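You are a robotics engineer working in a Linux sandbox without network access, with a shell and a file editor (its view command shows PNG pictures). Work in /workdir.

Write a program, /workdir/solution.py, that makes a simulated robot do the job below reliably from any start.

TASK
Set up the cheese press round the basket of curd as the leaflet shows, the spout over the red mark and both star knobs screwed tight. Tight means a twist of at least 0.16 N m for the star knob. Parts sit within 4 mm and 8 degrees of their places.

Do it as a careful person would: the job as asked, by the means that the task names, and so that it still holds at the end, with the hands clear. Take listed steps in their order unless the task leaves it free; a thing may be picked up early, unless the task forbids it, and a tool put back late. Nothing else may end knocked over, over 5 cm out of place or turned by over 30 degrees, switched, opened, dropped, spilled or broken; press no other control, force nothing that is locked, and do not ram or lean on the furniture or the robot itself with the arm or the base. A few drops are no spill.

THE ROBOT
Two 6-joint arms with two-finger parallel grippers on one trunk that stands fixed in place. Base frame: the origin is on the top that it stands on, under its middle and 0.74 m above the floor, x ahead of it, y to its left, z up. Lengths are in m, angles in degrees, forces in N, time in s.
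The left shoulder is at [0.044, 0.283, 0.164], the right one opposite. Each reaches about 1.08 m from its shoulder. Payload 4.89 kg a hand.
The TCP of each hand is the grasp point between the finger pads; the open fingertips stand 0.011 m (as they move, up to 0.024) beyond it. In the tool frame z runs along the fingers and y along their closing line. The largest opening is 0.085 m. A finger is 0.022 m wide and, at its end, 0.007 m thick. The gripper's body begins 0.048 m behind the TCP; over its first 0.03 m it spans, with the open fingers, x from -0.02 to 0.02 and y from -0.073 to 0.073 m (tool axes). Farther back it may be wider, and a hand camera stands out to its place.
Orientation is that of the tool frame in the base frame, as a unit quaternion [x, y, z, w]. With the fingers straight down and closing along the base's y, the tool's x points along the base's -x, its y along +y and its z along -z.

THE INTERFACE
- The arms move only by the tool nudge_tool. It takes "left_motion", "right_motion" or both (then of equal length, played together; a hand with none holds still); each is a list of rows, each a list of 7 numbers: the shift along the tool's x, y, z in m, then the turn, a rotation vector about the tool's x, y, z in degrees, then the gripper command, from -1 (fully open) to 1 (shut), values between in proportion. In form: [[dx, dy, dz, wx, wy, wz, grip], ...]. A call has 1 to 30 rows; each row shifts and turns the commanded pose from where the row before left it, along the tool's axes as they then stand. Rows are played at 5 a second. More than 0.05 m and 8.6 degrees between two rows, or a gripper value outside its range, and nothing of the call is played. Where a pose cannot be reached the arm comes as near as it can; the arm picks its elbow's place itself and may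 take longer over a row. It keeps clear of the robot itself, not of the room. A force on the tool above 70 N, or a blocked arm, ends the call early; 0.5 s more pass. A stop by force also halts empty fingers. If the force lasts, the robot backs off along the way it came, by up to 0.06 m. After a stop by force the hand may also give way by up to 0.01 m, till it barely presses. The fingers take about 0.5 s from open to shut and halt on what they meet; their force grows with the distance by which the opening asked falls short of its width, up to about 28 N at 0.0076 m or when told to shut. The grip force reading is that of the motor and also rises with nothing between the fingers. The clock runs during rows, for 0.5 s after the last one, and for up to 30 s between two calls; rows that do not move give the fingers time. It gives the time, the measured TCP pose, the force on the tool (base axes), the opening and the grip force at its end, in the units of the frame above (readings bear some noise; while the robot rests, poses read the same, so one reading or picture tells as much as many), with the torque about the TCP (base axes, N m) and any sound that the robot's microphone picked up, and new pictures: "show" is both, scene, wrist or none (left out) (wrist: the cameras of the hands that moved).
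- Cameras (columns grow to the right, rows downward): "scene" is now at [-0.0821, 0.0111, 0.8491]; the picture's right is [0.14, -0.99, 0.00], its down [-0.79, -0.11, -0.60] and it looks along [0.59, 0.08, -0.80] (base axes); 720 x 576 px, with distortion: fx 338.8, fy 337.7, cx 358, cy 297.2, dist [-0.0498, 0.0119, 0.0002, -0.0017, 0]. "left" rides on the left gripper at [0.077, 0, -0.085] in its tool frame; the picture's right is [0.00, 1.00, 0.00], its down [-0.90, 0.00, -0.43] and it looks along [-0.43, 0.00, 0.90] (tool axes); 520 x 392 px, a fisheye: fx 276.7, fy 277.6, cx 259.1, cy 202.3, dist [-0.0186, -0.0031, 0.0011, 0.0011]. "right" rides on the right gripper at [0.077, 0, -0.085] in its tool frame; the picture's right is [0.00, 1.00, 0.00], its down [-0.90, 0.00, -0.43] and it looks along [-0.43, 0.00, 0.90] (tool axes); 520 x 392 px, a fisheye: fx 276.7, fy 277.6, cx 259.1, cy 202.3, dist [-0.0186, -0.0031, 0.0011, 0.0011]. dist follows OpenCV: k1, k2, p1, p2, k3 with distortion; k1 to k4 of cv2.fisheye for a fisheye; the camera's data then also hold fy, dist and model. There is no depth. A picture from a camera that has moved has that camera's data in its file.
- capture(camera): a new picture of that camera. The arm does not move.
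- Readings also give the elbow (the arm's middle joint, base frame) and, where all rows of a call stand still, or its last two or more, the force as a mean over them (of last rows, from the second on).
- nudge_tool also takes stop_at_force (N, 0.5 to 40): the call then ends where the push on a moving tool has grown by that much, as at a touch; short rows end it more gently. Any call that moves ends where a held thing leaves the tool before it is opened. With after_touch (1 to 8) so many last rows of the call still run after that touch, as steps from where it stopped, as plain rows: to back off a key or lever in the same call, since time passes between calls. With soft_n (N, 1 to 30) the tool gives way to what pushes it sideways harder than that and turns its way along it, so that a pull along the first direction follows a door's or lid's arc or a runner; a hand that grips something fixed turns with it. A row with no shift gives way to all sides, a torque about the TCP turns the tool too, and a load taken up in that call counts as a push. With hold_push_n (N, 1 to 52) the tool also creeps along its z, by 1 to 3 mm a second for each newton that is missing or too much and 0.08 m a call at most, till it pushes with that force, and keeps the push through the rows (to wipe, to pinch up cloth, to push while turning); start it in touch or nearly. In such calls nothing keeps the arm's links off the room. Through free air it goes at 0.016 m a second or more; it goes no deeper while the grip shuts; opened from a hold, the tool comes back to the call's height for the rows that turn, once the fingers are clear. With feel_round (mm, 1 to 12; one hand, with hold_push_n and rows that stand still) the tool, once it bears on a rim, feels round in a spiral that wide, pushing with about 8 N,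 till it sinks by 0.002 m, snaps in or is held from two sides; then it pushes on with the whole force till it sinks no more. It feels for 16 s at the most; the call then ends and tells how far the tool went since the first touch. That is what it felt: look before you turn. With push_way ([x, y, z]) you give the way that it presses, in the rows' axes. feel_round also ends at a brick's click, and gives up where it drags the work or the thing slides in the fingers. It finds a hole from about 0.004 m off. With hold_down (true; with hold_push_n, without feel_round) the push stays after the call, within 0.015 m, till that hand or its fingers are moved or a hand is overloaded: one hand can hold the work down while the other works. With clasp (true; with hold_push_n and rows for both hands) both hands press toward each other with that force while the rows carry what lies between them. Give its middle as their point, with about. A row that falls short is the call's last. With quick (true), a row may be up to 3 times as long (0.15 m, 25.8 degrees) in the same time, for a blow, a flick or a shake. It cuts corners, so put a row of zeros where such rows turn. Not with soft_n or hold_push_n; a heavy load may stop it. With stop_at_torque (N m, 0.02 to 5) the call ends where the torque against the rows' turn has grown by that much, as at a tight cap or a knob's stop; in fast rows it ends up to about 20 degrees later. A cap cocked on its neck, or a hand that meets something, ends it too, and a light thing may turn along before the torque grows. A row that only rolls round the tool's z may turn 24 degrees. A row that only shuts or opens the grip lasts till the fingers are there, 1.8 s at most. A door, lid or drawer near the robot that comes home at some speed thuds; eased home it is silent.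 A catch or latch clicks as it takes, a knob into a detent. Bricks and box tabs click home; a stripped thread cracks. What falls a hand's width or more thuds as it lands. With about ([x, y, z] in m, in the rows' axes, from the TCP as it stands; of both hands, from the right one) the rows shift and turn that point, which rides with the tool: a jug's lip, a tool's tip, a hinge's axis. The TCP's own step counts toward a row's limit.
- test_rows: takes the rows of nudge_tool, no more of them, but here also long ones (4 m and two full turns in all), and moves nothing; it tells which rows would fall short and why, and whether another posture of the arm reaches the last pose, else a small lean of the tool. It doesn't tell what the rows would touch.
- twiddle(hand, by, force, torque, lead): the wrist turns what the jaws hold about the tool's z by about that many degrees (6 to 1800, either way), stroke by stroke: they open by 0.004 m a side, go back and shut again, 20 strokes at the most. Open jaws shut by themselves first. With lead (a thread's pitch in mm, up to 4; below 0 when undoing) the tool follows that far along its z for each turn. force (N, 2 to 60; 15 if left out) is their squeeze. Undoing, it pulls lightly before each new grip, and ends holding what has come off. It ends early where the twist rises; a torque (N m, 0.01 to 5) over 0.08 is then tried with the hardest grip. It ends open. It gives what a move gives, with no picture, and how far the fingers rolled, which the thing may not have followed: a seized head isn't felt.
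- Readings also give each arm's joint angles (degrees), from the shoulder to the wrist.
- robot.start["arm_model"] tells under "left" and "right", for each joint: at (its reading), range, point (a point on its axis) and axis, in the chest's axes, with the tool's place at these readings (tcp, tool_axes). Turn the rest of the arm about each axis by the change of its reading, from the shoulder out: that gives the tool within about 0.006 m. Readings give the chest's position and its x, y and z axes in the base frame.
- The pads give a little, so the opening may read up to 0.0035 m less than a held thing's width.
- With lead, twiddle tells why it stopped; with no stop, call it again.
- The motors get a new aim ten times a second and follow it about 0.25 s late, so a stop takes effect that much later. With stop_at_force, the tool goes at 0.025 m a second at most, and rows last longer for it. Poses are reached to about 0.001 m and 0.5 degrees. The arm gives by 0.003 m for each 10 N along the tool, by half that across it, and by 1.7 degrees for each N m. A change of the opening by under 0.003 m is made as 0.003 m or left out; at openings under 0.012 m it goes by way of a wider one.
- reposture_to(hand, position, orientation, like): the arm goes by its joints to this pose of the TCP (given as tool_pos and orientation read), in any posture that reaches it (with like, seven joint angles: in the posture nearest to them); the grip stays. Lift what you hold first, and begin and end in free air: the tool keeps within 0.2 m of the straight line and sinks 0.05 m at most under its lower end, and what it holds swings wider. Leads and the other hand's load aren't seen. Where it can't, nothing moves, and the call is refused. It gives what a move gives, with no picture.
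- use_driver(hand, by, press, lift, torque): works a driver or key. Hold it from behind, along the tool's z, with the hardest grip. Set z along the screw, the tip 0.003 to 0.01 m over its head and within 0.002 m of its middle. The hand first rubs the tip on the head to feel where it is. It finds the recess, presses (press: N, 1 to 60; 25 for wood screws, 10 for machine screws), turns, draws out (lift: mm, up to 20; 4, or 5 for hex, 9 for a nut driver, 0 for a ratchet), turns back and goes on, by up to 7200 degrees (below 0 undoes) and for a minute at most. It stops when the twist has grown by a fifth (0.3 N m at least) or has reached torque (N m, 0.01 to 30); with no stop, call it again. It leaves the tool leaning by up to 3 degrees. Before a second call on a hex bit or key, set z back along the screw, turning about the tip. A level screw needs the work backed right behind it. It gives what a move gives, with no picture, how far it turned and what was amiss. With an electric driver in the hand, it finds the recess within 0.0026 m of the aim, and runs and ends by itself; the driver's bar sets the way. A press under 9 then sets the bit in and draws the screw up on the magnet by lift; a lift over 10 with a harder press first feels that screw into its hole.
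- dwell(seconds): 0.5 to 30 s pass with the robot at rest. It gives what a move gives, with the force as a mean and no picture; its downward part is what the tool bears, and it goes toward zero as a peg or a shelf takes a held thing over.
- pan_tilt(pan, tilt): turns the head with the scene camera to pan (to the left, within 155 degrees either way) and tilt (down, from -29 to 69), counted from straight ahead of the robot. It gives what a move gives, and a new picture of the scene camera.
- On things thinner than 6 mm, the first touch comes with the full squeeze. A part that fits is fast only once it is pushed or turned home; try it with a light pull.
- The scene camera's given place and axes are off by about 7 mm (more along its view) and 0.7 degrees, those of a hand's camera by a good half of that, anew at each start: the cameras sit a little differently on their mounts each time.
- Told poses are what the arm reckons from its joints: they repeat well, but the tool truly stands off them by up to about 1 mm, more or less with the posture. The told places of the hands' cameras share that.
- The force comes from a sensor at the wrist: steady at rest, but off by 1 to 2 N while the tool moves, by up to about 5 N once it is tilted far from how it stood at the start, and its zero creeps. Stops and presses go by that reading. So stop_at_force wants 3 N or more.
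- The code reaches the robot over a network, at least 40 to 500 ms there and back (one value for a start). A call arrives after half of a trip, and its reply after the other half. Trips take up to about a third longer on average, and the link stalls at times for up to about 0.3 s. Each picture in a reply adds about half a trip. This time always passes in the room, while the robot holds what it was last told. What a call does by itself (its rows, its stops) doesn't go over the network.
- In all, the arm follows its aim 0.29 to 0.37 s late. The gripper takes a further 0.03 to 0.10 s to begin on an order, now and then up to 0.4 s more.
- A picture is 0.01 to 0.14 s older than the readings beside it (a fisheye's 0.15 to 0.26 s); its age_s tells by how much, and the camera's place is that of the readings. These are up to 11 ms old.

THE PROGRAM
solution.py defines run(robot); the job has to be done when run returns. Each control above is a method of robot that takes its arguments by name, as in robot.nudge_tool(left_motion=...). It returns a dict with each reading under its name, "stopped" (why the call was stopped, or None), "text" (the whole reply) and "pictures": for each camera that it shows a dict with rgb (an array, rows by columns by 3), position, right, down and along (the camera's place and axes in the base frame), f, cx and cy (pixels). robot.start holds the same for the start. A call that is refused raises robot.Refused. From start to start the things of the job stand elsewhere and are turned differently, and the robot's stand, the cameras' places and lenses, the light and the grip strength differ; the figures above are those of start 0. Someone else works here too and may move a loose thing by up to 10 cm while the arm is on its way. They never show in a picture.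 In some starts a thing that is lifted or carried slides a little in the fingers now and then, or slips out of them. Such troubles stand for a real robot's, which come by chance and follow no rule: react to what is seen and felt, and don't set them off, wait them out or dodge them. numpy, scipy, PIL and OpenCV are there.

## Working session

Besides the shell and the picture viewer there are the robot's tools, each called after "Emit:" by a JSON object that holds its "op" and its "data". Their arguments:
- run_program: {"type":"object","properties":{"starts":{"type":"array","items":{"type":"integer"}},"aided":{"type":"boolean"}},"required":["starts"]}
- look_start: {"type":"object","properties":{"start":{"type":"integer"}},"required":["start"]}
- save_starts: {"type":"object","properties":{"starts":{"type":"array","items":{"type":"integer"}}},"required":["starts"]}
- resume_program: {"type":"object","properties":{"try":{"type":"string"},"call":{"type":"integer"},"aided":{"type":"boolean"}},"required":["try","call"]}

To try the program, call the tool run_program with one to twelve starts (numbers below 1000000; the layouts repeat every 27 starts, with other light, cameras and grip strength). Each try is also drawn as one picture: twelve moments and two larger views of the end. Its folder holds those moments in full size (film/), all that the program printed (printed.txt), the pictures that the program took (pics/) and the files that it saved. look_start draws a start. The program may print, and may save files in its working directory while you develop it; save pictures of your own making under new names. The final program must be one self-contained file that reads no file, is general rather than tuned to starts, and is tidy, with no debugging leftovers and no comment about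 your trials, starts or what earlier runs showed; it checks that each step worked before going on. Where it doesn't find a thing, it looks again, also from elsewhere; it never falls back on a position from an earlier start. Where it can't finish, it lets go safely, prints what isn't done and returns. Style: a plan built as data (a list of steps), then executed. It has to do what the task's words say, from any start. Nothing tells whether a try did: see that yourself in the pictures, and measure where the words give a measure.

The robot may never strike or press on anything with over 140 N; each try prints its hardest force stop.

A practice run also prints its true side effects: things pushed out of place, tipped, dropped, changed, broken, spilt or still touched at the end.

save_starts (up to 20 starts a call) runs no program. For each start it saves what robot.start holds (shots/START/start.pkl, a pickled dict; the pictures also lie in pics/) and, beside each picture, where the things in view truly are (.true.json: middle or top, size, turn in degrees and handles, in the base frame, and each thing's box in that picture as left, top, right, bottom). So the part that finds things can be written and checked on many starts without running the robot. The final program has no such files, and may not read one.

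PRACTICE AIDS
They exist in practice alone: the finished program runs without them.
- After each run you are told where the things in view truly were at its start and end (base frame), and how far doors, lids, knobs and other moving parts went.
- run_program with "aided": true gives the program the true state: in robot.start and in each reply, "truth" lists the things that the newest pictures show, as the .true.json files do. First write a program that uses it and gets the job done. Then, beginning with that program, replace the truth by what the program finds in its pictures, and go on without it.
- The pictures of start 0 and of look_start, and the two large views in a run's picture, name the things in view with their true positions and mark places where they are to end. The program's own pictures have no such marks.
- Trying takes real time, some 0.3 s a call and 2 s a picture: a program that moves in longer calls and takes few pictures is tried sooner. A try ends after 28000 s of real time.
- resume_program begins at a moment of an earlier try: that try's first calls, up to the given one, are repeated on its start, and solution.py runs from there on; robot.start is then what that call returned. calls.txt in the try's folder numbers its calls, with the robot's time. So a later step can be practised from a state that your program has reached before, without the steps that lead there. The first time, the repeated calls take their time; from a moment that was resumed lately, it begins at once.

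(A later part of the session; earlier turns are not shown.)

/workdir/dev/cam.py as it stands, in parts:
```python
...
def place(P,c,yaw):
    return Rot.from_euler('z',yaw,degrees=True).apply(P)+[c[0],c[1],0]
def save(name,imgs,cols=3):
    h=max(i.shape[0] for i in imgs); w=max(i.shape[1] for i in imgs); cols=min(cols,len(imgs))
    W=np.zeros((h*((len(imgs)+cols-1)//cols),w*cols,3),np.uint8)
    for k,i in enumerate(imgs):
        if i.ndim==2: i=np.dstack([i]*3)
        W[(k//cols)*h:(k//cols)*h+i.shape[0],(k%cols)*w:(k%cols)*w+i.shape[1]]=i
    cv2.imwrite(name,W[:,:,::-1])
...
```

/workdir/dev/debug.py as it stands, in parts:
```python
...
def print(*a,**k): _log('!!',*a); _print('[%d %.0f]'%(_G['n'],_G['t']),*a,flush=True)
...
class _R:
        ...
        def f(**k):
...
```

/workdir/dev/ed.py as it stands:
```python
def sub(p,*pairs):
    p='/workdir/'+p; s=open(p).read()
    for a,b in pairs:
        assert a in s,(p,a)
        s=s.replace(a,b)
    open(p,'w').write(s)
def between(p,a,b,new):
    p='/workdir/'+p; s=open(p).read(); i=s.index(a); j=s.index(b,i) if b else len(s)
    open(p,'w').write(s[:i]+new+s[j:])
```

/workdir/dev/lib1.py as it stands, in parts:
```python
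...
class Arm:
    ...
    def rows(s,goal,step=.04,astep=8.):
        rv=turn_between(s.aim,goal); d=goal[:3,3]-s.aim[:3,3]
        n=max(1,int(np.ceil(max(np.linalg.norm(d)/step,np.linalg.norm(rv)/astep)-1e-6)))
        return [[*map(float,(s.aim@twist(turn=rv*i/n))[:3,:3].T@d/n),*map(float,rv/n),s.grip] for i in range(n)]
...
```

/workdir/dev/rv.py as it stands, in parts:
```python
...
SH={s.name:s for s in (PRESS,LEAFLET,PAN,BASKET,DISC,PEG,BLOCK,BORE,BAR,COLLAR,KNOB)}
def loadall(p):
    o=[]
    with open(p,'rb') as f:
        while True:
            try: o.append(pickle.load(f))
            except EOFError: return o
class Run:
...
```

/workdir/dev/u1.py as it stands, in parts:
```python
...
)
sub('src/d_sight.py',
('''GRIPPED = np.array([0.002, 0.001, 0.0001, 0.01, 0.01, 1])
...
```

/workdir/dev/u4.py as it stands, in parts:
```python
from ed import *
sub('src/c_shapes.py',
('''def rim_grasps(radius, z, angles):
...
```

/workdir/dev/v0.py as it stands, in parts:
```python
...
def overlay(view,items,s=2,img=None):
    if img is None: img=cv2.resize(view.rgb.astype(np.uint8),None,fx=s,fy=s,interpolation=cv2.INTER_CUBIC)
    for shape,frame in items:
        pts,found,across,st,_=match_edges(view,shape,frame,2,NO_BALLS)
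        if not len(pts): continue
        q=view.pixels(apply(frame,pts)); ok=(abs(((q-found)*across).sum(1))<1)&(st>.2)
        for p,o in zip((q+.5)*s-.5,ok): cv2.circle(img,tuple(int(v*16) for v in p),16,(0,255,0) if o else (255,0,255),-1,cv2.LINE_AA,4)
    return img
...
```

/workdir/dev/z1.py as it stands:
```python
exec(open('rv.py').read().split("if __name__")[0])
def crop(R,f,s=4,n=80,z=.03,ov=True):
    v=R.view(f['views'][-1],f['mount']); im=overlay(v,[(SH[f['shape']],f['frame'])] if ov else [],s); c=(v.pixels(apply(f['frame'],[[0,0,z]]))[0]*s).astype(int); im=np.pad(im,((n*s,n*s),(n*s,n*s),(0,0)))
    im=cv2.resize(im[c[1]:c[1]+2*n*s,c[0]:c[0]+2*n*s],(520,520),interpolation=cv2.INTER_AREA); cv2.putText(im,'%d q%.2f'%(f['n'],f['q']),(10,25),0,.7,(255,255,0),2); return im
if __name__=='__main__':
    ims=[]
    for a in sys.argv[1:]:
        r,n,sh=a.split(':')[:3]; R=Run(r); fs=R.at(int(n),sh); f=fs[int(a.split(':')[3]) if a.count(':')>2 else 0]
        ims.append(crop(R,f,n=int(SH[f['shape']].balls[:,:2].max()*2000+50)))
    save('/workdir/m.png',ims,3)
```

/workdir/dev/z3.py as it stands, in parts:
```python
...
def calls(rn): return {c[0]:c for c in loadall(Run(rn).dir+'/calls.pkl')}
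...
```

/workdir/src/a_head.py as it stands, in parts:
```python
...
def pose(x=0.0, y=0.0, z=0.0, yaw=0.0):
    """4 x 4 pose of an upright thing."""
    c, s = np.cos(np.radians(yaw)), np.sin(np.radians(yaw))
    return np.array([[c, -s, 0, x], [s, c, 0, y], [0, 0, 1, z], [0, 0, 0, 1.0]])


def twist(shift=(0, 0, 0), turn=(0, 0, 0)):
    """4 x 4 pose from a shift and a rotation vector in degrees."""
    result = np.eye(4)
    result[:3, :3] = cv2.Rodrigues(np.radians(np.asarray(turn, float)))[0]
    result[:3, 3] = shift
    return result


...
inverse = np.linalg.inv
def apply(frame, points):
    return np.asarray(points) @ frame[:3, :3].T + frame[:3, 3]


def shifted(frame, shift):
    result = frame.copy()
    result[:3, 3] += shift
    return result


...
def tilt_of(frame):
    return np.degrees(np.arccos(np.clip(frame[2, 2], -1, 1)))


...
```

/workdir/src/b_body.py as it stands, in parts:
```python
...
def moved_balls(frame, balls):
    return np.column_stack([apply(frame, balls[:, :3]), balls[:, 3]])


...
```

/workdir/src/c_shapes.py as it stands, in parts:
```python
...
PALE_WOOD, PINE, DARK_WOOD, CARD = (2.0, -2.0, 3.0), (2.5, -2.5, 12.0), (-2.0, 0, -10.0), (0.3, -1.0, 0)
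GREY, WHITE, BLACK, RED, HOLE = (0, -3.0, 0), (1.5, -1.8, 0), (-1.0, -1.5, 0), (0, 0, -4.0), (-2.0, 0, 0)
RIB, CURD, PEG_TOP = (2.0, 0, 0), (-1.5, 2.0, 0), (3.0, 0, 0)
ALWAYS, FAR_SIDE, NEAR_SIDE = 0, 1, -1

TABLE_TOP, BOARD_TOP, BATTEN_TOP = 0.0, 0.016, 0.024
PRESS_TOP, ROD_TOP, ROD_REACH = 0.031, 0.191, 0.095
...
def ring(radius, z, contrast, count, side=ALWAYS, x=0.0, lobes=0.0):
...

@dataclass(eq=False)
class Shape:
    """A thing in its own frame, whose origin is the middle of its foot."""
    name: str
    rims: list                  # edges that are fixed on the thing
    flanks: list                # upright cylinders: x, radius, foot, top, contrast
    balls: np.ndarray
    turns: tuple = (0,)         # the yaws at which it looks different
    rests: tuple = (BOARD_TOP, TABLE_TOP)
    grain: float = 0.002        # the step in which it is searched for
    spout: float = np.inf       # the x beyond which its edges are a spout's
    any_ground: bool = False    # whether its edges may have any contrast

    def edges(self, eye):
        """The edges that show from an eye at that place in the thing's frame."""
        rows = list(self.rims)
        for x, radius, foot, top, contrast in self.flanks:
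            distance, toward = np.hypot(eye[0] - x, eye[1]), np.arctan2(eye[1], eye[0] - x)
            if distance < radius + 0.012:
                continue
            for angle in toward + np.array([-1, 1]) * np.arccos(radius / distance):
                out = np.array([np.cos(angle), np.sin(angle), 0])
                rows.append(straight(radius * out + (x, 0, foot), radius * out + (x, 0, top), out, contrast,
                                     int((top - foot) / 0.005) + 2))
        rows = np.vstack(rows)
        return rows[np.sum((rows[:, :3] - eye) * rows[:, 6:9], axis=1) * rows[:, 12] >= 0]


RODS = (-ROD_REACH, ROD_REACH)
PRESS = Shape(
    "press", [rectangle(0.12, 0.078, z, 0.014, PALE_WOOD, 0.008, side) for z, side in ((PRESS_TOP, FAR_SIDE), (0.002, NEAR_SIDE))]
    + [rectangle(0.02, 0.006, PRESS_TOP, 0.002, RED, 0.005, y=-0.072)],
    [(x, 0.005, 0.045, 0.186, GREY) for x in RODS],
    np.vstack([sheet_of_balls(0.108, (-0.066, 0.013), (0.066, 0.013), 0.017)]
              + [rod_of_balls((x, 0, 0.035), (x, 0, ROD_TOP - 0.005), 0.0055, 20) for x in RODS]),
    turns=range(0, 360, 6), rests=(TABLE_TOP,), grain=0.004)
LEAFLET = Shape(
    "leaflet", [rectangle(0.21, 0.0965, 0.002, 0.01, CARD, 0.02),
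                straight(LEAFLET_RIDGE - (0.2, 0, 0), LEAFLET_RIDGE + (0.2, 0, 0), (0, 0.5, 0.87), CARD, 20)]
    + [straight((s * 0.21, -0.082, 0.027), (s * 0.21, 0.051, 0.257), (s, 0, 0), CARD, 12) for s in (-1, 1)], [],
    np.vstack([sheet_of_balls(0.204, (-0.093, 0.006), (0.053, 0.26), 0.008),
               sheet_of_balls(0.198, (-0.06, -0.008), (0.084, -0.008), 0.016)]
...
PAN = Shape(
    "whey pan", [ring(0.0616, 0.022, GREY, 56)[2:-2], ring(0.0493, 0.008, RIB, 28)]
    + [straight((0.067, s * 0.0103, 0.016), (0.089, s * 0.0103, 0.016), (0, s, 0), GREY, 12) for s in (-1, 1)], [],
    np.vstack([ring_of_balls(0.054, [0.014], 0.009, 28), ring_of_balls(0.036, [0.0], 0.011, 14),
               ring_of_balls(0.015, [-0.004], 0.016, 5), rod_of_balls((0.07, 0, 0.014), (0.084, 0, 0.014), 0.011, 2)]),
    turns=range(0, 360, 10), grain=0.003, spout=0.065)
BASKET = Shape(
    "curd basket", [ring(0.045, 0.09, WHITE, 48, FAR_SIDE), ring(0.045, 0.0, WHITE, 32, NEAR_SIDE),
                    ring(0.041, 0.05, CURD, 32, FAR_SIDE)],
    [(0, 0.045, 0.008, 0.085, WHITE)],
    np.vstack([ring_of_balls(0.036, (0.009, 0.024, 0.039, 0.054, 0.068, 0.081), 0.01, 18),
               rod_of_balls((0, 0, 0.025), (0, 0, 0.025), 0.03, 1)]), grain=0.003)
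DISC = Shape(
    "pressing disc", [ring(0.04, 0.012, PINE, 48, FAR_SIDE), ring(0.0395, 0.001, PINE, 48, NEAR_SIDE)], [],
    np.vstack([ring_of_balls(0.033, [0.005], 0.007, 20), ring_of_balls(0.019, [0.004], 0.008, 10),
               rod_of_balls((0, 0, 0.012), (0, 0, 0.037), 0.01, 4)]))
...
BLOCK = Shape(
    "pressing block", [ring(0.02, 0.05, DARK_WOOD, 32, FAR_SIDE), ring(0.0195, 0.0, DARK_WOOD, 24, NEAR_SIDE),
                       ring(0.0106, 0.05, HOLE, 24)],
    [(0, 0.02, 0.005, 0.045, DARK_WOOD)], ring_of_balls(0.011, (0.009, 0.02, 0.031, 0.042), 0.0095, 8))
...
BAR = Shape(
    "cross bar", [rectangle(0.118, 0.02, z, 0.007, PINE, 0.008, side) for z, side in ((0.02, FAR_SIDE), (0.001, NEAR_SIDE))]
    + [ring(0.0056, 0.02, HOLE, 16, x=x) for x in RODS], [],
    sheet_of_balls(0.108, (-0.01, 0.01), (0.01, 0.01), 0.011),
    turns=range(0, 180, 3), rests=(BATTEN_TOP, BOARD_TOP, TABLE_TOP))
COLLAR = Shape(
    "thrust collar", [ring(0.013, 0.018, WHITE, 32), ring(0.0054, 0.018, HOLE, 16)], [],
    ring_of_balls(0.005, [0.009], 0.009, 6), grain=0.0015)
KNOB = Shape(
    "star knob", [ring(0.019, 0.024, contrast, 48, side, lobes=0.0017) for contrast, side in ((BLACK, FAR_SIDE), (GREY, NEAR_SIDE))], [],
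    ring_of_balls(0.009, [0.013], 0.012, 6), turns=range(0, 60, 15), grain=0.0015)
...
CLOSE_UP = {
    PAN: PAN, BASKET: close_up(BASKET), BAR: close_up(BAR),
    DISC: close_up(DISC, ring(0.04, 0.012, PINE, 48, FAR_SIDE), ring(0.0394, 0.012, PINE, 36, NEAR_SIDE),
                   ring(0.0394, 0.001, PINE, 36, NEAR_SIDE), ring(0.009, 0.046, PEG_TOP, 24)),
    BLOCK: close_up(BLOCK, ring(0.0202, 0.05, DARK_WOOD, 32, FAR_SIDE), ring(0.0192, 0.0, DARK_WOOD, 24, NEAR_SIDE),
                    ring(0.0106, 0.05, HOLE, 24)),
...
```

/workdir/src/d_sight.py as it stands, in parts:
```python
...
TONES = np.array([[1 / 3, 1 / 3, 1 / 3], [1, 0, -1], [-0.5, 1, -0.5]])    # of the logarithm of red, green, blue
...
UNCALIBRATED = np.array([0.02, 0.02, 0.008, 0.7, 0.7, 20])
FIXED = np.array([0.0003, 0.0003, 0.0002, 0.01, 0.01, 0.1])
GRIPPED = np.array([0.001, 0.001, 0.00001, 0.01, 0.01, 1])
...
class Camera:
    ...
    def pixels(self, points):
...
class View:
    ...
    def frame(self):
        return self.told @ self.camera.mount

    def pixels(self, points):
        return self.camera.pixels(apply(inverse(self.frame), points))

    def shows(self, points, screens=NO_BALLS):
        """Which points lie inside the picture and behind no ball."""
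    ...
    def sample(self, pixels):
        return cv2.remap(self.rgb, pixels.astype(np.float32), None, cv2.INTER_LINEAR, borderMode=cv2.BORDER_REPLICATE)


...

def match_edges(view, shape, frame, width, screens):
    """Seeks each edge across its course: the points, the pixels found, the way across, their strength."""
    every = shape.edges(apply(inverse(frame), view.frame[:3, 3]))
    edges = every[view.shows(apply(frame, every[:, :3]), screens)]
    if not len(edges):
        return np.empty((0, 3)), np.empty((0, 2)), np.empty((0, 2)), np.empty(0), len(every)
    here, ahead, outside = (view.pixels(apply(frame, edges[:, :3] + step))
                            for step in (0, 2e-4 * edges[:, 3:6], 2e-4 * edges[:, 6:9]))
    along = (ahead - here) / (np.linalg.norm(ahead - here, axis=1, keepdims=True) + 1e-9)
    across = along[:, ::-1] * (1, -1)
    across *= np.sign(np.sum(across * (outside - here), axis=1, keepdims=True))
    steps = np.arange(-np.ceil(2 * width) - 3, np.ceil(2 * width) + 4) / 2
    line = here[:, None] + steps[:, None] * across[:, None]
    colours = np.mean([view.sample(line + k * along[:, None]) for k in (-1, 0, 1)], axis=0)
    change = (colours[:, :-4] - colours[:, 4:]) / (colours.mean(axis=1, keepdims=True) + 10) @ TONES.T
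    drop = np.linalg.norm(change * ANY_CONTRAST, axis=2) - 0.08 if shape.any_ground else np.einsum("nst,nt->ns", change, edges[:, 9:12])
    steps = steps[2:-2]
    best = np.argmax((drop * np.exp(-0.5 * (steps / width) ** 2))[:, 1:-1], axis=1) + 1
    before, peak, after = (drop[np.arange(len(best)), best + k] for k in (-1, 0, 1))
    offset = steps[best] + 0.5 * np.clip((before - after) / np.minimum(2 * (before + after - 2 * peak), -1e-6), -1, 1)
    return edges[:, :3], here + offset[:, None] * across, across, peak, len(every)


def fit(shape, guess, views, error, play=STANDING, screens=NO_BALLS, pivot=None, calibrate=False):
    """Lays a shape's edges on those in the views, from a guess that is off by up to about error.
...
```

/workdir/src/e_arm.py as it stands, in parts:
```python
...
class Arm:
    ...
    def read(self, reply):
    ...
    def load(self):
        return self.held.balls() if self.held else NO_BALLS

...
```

View /workdir/m.png

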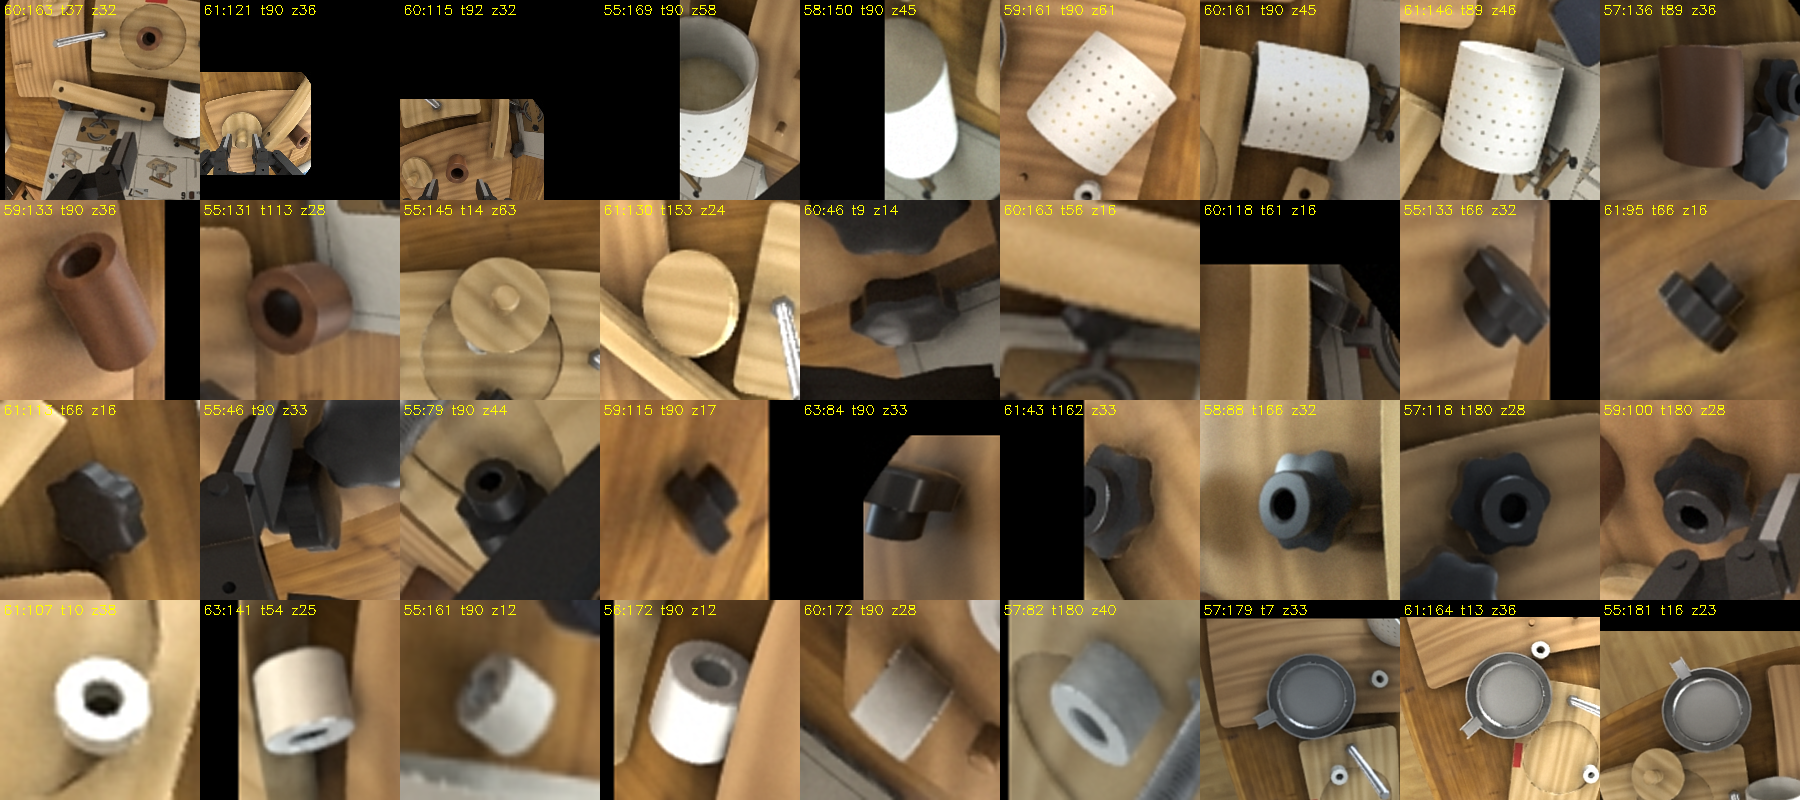

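```bash
cd /workdir/dev; python3 - <<'E'
from ed import *
sub('src/c_shapes.py',
('ALWAYS, FAR_SIDE, NEAR_SIDE = 0, 1, -1\n','ALWAYS, FAR_SIDE, NEAR_SIDE, FROM_ABOVE, FROM_BELOW = 0, 1, -1, 2, -2     # when an edge shows\n'),
('''    any_ground: bool = False    # whether its edges may have any contrast
''','''    any_ground: bool = False    # whether its edges may have any contrast
    tilts: tuple = (0,)         # the tilts about its x at which it may lie
    solid: bool = False         # whether its cylinders hide each other's outlines
'''),
('''        rows = np.vstack(rows)
        return rows[np.sum((rows[:, :3] - eye) * rows[:, 6:9], axis=1) * rows[:, 12] >= 0]
''','''        rows = np.vstack(rows)
        rays, side = rows[:, :3] - eye, rows[:, 12] * np.sign(eye[2] - rows[:, 2])
        shown = np.where(np.abs(side) > 1, side, side * np.sum(rays * rows[:, 6:9], axis=1)) >= 0
        for _, radius, foot, top, _ in self.flanks * self.solid:
            for z in np.linspace(foot, top, 4):
                through = eye + rays * (z - eye[2]) / (rays[:, 2:] + 1e-9)
                shown &= (np.hypot(through[:, 0], through[:, 1]) > 0.9 * radius) | (np.abs(side) > 1)
        return rows[shown]

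    def points(self, frame):
        return apply(frame, np.vstack(self.rims)[:, :3])

    def lying(self, tilt):
        """Its frame when it lies tilted on level ground, with its middle over the origin."""
        points = self.points(twist(turn=(tilt, 0, 0)))
        return twist((0, -(points[:, 1].min() + points[:, 1].max()) / 2, -points[:, 2].min()), (tilt, 0, 0))
'''),
('''

@dataclass(eq=False)
class Part:''','''

def fallen(shape, contrast, tilts, drums, bores=()):
    """A shape of drums (radius, foot, top, lobes) and bores (radius, z), as it shows from any side."""
    rims = [ring(radius, z, contrast, 24 + int(500 * radius), side, lobes=lobes)
            for radius, foot, top, lobes in drums for z, side in ((top, FAR_SIDE), (foot, NEAR_SIDE))]
    holes = [ring(radius, z, HOLE, 12, FROM_ABOVE if z else FROM_BELOW) for radius, z in bores]
    return replace(shape, rims=rims + holes, flanks=[(0, *drum[:3], contrast) for drum in drums],
                   turns=range(0, 360, 15), tilts=tilts, solid=True)


FALLEN = {
    PAN: PAN, BAR: replace(BAR, rims=BAR.rims[:2], tilts=(0, 90)),
    BASKET: fallen(BASKET, WHITE, (0, 90), [(0.045, 0, 0.09, 0)], [(0.042, 0.09)]),
    DISC: fallen(DISC, PINE, (0, 153), [(0.0398, 0, 0.012, 0), (0.01, 0.012, 0.046, 0)]),
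    BLOCK: fallen(BLOCK, DARK_WOOD, (0, 60, 90), [(0.02, 0, 0.05, 0)], [(0.0106, 0), (0.0106, 0.05)]),
    COLLAR: fallen(COLLAR, GREY, (0, 55, 90), [(0.0129, 0, 0.018, 0)], [(0.0055, 0), (0.0055, 0.018)]),
    KNOB: fallen(KNOB, BLACK, (0, 66, 90, 180), [(0.019, 0.0135, 0.024, 0.0017), (0.011, 0, 0.0135, 0)], [(0.0048, 0)])}


@dataclass(eq=False)
class Part:'''))
sub('src/d_sight.py',('FIXED = np','ANYHOW = np.array([0.02, 0.02, 0.02, 15, 15, 15])\nFIXED = np'))
open('/workdir/src/d_sight.py','a').write('''

def likely_falls(view, shape, middle, screens, tile=0.14):
    """Slides a shape's outline, for each way that it may lie, over nine tiles round a point; gives poses, the best first."""
    eye, grain, level = view.frame[:3, 3], max(shape.grain, 0.002), BOARD_TOP + 0.02
    half, rim = int(tile / 2 / grain), int(2.5 * np.abs(shape.points(np.eye(4))).max() / grain)
    axis = np.arange(-3 * half - rim, 3 * half + rim + 1) * grain
    grid = np.dstack([*np.meshgrid(middle[0] + axis, middle[1] + axis, indexing="ij"), np.full((len(axis),) * 2, level)])
    beyond = eye + 1.15 * (grid[::3, ::3] - eye)
    shown = view.shows(beyond.reshape(-1, 3), screens).reshape(beyond.shape[:2]).repeat(3, 0).repeat(3, 1)[:len(axis), :len(axis)]
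    colours = np.log(cv2.GaussianBlur(view.sample(view.pixels(grid.reshape(-1, 3)).reshape(*shown.shape, 2)), (0, 0), 0.9) + 10)

    @lru_cache(maxsize=None)
    def response(contrast, direction):
        slope_x, slope_y = np.gradient(colours @ (np.array(contrast) @ TONES))
        drop = -4 * (slope_x * np.cos(direction * np.pi / 8) + slope_y * np.sin(direction * np.pi / 8))
        return (np.clip(drop, -0.6, 0.6) * shown).astype(np.float32)

    def best_near(frame):
        edges = shape.edges(apply(inverse(frame), eye))
        rays = (apply(frame, edges[:, :3] + step) - eye for step in (0, 2e-4 * edges[:, 3:6], 2e-4 * edges[:, 6:9]))
        here, ahead, outside = (eye[:2] + ray[:, :2] * (level - eye[2]) / ray[:, 2:] for ray in rays)
        directions = np.round(np.arctan2(*way_across(here, ahead, outside).T[::-1]) * 8 / np.pi).astype(int) % 16
        corners = np.clip(np.round((here - grid[0, 0, :2]) / grain).astype(int) - half, 0, len(axis) - 2 * half)
        score = sum(response(tuple(contrast), direction)[i:i + 2 * half, j:j + 2 * half]
                    for contrast, direction, (i, j) in zip(edges[:, 9:12], directions, corners)) / len(edges)
        cell = np.array(np.unravel_index(score.argmax(), score.shape)) - half
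        return score.max(), shifted(frame, (*cell * grain * (eye[2] - shape.points(frame)[:, 2].mean()) / (eye[2] - level), 0))

    places = [max((best_near(pose(middle[0] + x, middle[1] + y, BOARD_TOP, yaw) @ shape.lying(tilt)) for yaw in shape.turns),
                  key=lambda place: place[0])
              for x, y, tilt in product((-tile, 0, tile), (-tile, 0, tile), shape.tilts)]
    return [frame for _, frame in sorted(places, key=lambda place: -place[0])]


def middle_of(shape, frame):
    return twist(shape.points(frame).mean(axis=0))


def find_fallen(views, shape, middle, screens):
    """Sightings of a shape however it may lie, from two views, the best first."""
    sightings = []
    for view in views:
        for guess in likely_falls(view, shape, middle, screens)[:2 + 2 * len(shape.tilts)]:
            ray = middle_of(shape, guess)[:3, 3] - view.frame[:3, 3]
            starts = [shifted(guess, ray * (rest - BOARD_TOP) / ray[2]) for rest in (TABLE_TOP, BOARD_TOP, PRESS_TOP)]
            sightings += [fit(shape, start, views, 3 * shape.grain, ANYHOW, screens, middle_of(shape, start)) for start in starts]
    return sorted(sightings, key=lambda seen: -seen.quality * min(seen.shown, 0.7) - seen.whole)
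''')
sub('src/d_sight.py',('''    along = (ahead - here) / (np.linalg.norm(ahead - here, axis=1, keepdims=True) + 1e-9)
    across = along[:, ::-1] * (1, -1)
    across *= np.sign(np.sum(across * (outside - here), axis=1, keepdims=True))
''','''    across = way_across(here, ahead, outside)
    along = across[:, ::-1] * (1, -1)
'''),('def match_edges(','''def way_across(here, ahead, outside):
    """Unit steps in a picture across edges, out of the thing."""
    across = (ahead - here)[:, ::-1] * (1, -1) / (np.linalg.norm(ahead - here, axis=1, keepdims=True) + 1e-9)
    return across * np.sign(np.sum(across * (outside - here), axis=1, keepdims=True))


def match_edges('''))
E
cat > x4.py <<'E'
exec(open('rv.py').read().split("if __name__")[0])
import re
from multiprocessing import Pool
def cases():
    out=[]
    for d in sorted(glob.glob('/workdir/runs/024_start*')):
        R=Run('24.'+d.split('start')[-1]); C={c[0]:c for c in loadall(d+'/calls.pkl')}; L=open(d+'/log.txt').read()
        mount=[f['mount'] for f in R.fits if f['shape']=='star knob'][0]; S=loadall(d+'/states.pkl')[-1]['things']
        for m in re.finditer(r'\[(\d+) \d+\] DROP (\w+ \w+) (\d+) (\d+) \(([^)]*)\) \(([^)]*)\)',L):
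            n,part=int(m[1]),m[2]; p1=np.array(m[6].split(',')[:3],float)
            ids=[i for i,v in R.views.items() if n<v['n']<n+10 and v['picture'].get('model')=='fisheye'][:2]
            if len(ids)<2: continue
            T={tuple(np.round(np.array(t['centre'])/.02))+(t['name'],):t for i in ids for t in C[R.views[i]['n']][3]['truth']}
            out.append((d[-2:],n,part,p1,[R.view(i,mount) for i in ids],list(T.values()),S))
    return out
def job(k):
    st,n,part,p1,views,T,S=CS[k]; shape=FALLEN[SH[part]]; t0=time.time()
    scr=moved_balls(S['leaflet'][1],LEAFLET.balls)
    r=find_fallen(views,shape,p1,scr); res=[]
    for t in T:
        if t['name']!=part: continue
        c=np.array(t['centre']); vis=[bool(v.shows(c[None],scr)[0]) for v in views]
        if np.abs(c-p1)[:2].max()>.21 or not any(vis): continue
        mid=lambda s: apply(s.frame,(0,0,np.vstack(shape.rims)[:,2].max()/2))
        near=[s for s in r if np.linalg.norm(mid(s)-c)<.025]; 
        wrong=[s for s in r if s.shown>.5 and s.whole and all(np.linalg.norm(mid(s)-u['centre'])>.025 for u in T if u['name']==part)]
        def te(s):
            a=tilt_of(s.frame); b=t['tilt']
            return min(abs(a-b),abs(180-a-b)) if part in('thrust collar','pressing block','cross bar') else abs(a-b)
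        rival=[s.quality for s in near if te(s)>20]
        res.append((part,st,n,t['tilt'],int(c[2]*1000),sum(vis),*((near[0].quality,near[0].shown,np.linalg.norm(mid(near[0])-c)*1000,te(near[0])) if near else (0,0,99,99)),max(rival,default=0),max([s.quality for s in wrong],default=0),time.time()-t0,near[0].frame if near else None,k))
    return res
CS=cases()
if __name__=='__main__':
    ks=[k for k in range(len(CS)) if len(sys.argv)<2 or any(a in CS[k][2] for a in sys.argv[1:])]
    O=sorted(sum(Pool(2).map(job,ks,1),[]),key=lambda o:(o[0],o[3])); pickle.dump(O,open('x4.pkl','wb'))
    for p in sorted({o[0] for o in O}):
        print(p,'t%.1f'%np.mean([o[12] for o in O if o[0]==p]),'wrongmax %.2f'%max(o[11] for o in O if o[0]==p))
        print('  ok:',' '.join('t%d:%.2f'%(o[3],o[6]) for o in O if o[0]==p and o[8]<4 and o[9]<10 and o[6]>max(.6,o[10],o[11])))
        for o in O:
            if o[0]==p and not(o[8]<4 and o[9]<10 and o[6]>max(.6,o[10],o[11])): print('   #%d'%o[-1],'%s:%d t%d z%d vis%d q%.2f s%.2f err %.1f %.0f° rival %.2f wrong %.2f'%o[1:12])
E
time python3 x4.py; grep -h "gap 0.03[3-9]" ../runs/023_start4[0-2]/log.txt | grep -o "gap 0.03[0-9]*" | sort | uniq -c | sort -k3 | tr '\n' ' '
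```

```text
cross bar t3.0 wrongmax 0.83
  ok: t0:0.98 t0:0.99 t0:0.96 t0:1.00 t92:0.82
   #63 63:86 t0 z26 vis2 q0.99 s1.00 err 3.6 14° rival 0.00 wrong 0.78
   #56 61:102 t90 z36 vis2 q0.93 s1.00 err 13.6 3° rival 0.00 wrong 0.83
curd basket t1.9 wrongmax 0.71
  ok: t0:0.95 t0:0.94 t0:0.90 t89:0.99 t90:0.99 t90:0.97 t90:1.00 t90:0.80
pressing block t2.4 wrongmax 0.60
  ok: t0:0.79 t0:0.99 t90:0.86
   #23 57:120 t89 z36 vis2 q0.51 s1.00 err 2.1 20° rival 0.51 wrong 0.54
pressing disc t1.8 wrongmax 1.00
  ok: t153:0.89
   #15 56:138 t0 z39 vis2 q0.96 s1.00 err 3.9 9° rival 0.00 wrong 0.97
   #24 57:138 t0 z39 vis2 q1.00 s1.00 err 2.4 6° rival 0.00 wrong 1.00
   #31 58:119 t0 z39 vis2 q0.99 s1.00 err 1.5 3° rival 0.00 wrong 0.99
   #40 59:138 t0 z39 vis2 q1.00 s1.00 err 2.1 5° rival 0.35 wrong 1.00
   #49 60:138 t0 z39 vis2 q1.00 s1.00 err 0.8 2° rival 0.00 wrong 1.00
   #64 63:107 t0 z50 vis2 q1.00 s1.00 err 4.5 9° rival 0.00 wrong 1.00
   #6 55:138 t14 z63 vis2 q0.95 s1.00 err 1.1 1° rival 0.00 wrong 0.95
star knob t2.8 wrongmax 0.51
  ok: t0:0.92 t0:0.97 t0:0.95 t0:0.91 t0:0.98 t0:0.97 t0:0.93 t0:0.96 t9:0.87 t66:0.96 t90:0.70 t162:0.96 t180:0.97 t180:0.93
   #10 56:48 t0 z28 vis2 q0.82 s1.00 err 4.9 47° rival 0.82 wrong 0.31
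   #10 56:48 t0 z28 vis2 q0.96 s1.00 err 5.4 13° rival 0.86 wrong 0.31
   #18 57:30 t0 z28 vis2 q1.00 s1.00 err 4.0 7° rival 0.87 wrong 0.39
   #18 57:30 t0 z28 vis2 q0.00 s0.00 err 99.0 99° rival 0.00 wrong 0.39
   #27 58:30 t0 z28 vis2 q0.83 s1.00 err 4.0 35° rival 0.83 wrong 0.45
   #43 60:30 t0 z28 vis2 q0.91 s1.00 err 3.9 10° rival 0.84 wrong 0.44
   #61 63:50 t3 z15 vis2 q0.81 s1.00 err 1.3 22° rival 0.81 wrong 0.33
   #1 55:48 t90 z44 vis2 q0.76 s1.00 err 1.4 26° rival 0.76 wrong 0.38
   #60 63:32 t90 z33 vis2 q0.44 s1.00 err 4.7 61° rival 0.44 wrong 0.49
   #61 63:50 t90 z33 vis2 q0.76 s1.00 err 2.7 34° rival 0.76 wrong 0.33
   #27 58:30 t166 z32 vis2 q0.93 s1.00 err 15.4 150° rival 0.93 wrong 0.45
   #19 57:48 t180 z28 vis2 q0.96 s1.00 err 11.6 166° rival 0.96 wrong 0.00
thrust collar t1.9 wrongmax 0.74
  ok: t0:0.93 t0:1.00 t0:0.98 t0:1.00 t0:1.00 t0:0.97 t0:0.96 t0:0.96 t0:0.96 t0:1.00 t0:0.96 t0:0.96 t0:1.00 t0:0.95 t0:0.97 t0:1.00 t0:0.84 t10:0.98 t55:0.97 t90:0.81 t90:0.87 t180:0.92 t180:0.89
   #20 57:66 t0 z25 vis1 q0.98 s0.63 err 17.0 2° rival 0.94 wrong 0.53
   #37 59:84 t0 z9 vis2 q0.90 s1.00 err 3.0 13° rival 0.51 wrong 0.74
   #45 60:66 t0 z25 vis2 q0.43 s1.00 err 1.6 75° rival 0.43 wrong 0.54
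whey pan t1.3 wrongmax 0.31
  ok: 
   #17 56:174 t0 z27 vis2 q0.99 s1.00 err 15.7 0° rival 0.00 wrong 0.00
   #33 58:155 t0 z27 vis2 q0.97 s1.00 err 14.6 0° rival 0.47 wrong 0.00
   #51 60:174 t0 z27 vis2 q0.99 s1.00 err 14.8 1° rival 0.00 wrong 0.00
   #66 63:143 t0 z27 vis2 q0.99 s1.00 err 15.0 1° rival 0.00 wrong 0.00
   #42 59:174 t2 z29 vis2 q1.00 s1.00 err 15.4 0° rival 0.00 wrong 0.29
   #26 57:174 t7 z33 vis2 q0.97 s1.00 err 16.1 1° rival 0.00 wrong 0.00
   #59 61:159 t13 z36 vis2 q0.98 s1.00 err 14.6 0° rival 0.00 wrong 0.31
   #8 55:174 t16 z23 vis2 q0.98 s1.00 err 15.2 1° rival 0.00 wrong 0.00
     14 gap 0.0343      24 gap 0.0344       4 gap 0.0348       1 gap 0.0357       2 gap 0.0359       4 gap 0.036       1 gap 0.0363       1 gap 0.0364       3 gap 0.0388       3 gap 0.0389       3 gap 0.0396       3 gap 0.0399 
real	1m14.922s
user	2m13.773s
sys	0m11.555s
```

```bash
cd /workdir/dev; python3 - <<'E'
exec(open('z1.py').read().split("if __name__=='__main__':\n    ims")[0])
R=Run('23.40'); fs=[f for f in R.fits if f['shape']=='star knob' and f['error']==.002]
ims=[cv2.resize(crop(R,f,n=75,z=.02),(330,330)) for f in (fs[0],fs[1])]
exec(open('x4.py').read().split("if __name__")[0].split("import re\n")[1].replace('from multi','import re\nfrom multi'))
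O=pickle.load(open('x4.pkl','rb'))
for k,t in ((23,89),(27,166),(60,90),(61,90),(45,0),(1,90)):
    o=[o for o in O if o[-1]==k and o[3]==t][0]; st,n,part,p1,views,T,S=CS[k]
    for v in views:
        im=overlay(v,[(FALLEN[SH[part]],o[-2])],4); c=(v.pixels(o[-2][None,:3,3])[0]*4).astype(int); im=np.pad(im,((165,165),(165,165),(0,0)))[c[1]:c[1]+330,c[0]:c[0]+330]
        im=np.ascontiguousarray(im); cv2.putText(im,'#%d'%k,(5,20),0,.6,(255,255,0),2); ims.append(im)
save('/workdir/m.png',ims,5)
E
```

```text
Traceback (most recent call last):
  File "<stdin>", line 4, in <module>
IndexError: list index out of range
```

View /workdir/m.png

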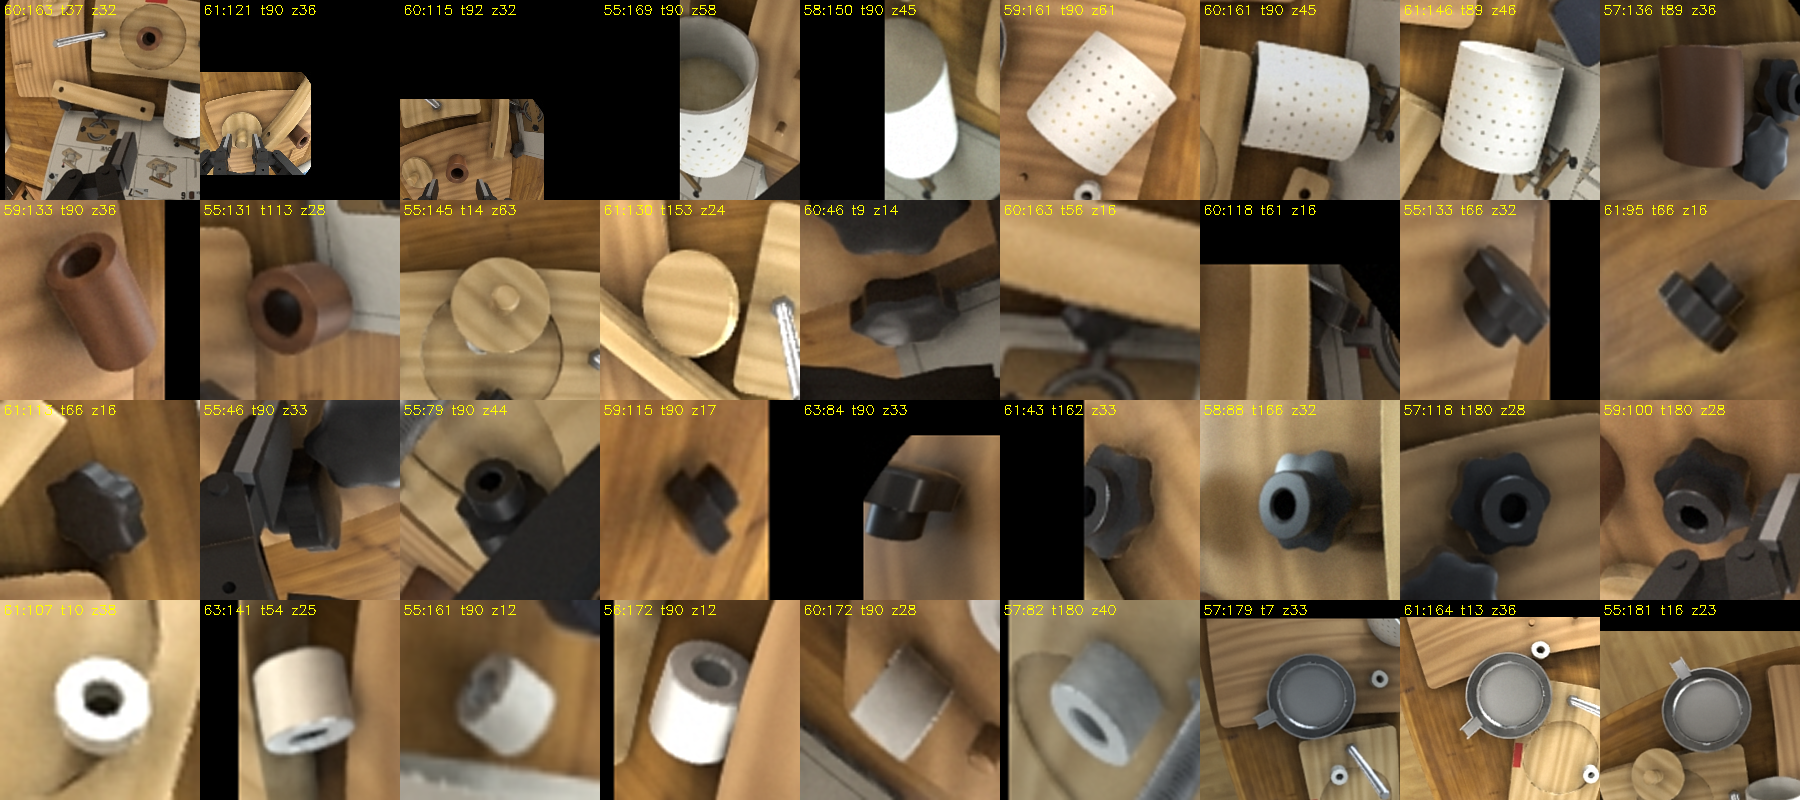

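```bash
cd /workdir/dev; cat > x5.py <<'E'
exec(open('x4.py').read().split("\nif __name__=='__main__':\n    ks")[0])
def cut(v,shape,frame,tag,s=4,n=130):
    im=overlay(v,[(shape,frame)],s); c=(v.pixels(middle_of(shape,frame)[None,:3,3])[0]*s).astype(int)
    im=np.ascontiguousarray(np.pad(im,((n,n),(n,n),(0,0)))[c[1]:c[1]+2*n,c[0]:c[0]+2*n]); cv2.putText(im,tag,(5,20),0,.6,(255,255,0),2); return im
if __name__=='__main__':
    R=Run('23.40'); fs=[f for f in R.fits if f['shape']=='star knob' and f['error']==.002]
    ims=[cut(R.view(f['views'][-1],f['mount']),CLOSE_UP[KNOB],f['frame'],'hand',1) for f in fs[:2]]
    O=pickle.load(open('x4.pkl','rb'))
    for k,t in ((23,89),(27,166),(60,90),(61,90),(45,0)):
        o=[o for o in O if o[-1]==k and o[3]==t][0]; st,n,part,p1,views,T,S=CS[k]
        ims+=[cut(v,FALLEN[SH[part]],o[-2],'#%d'%k) for v in views]
    save('/workdir/m.png',ims,6)
E
python3 x5.py && echo ok
```

```text
ok
```

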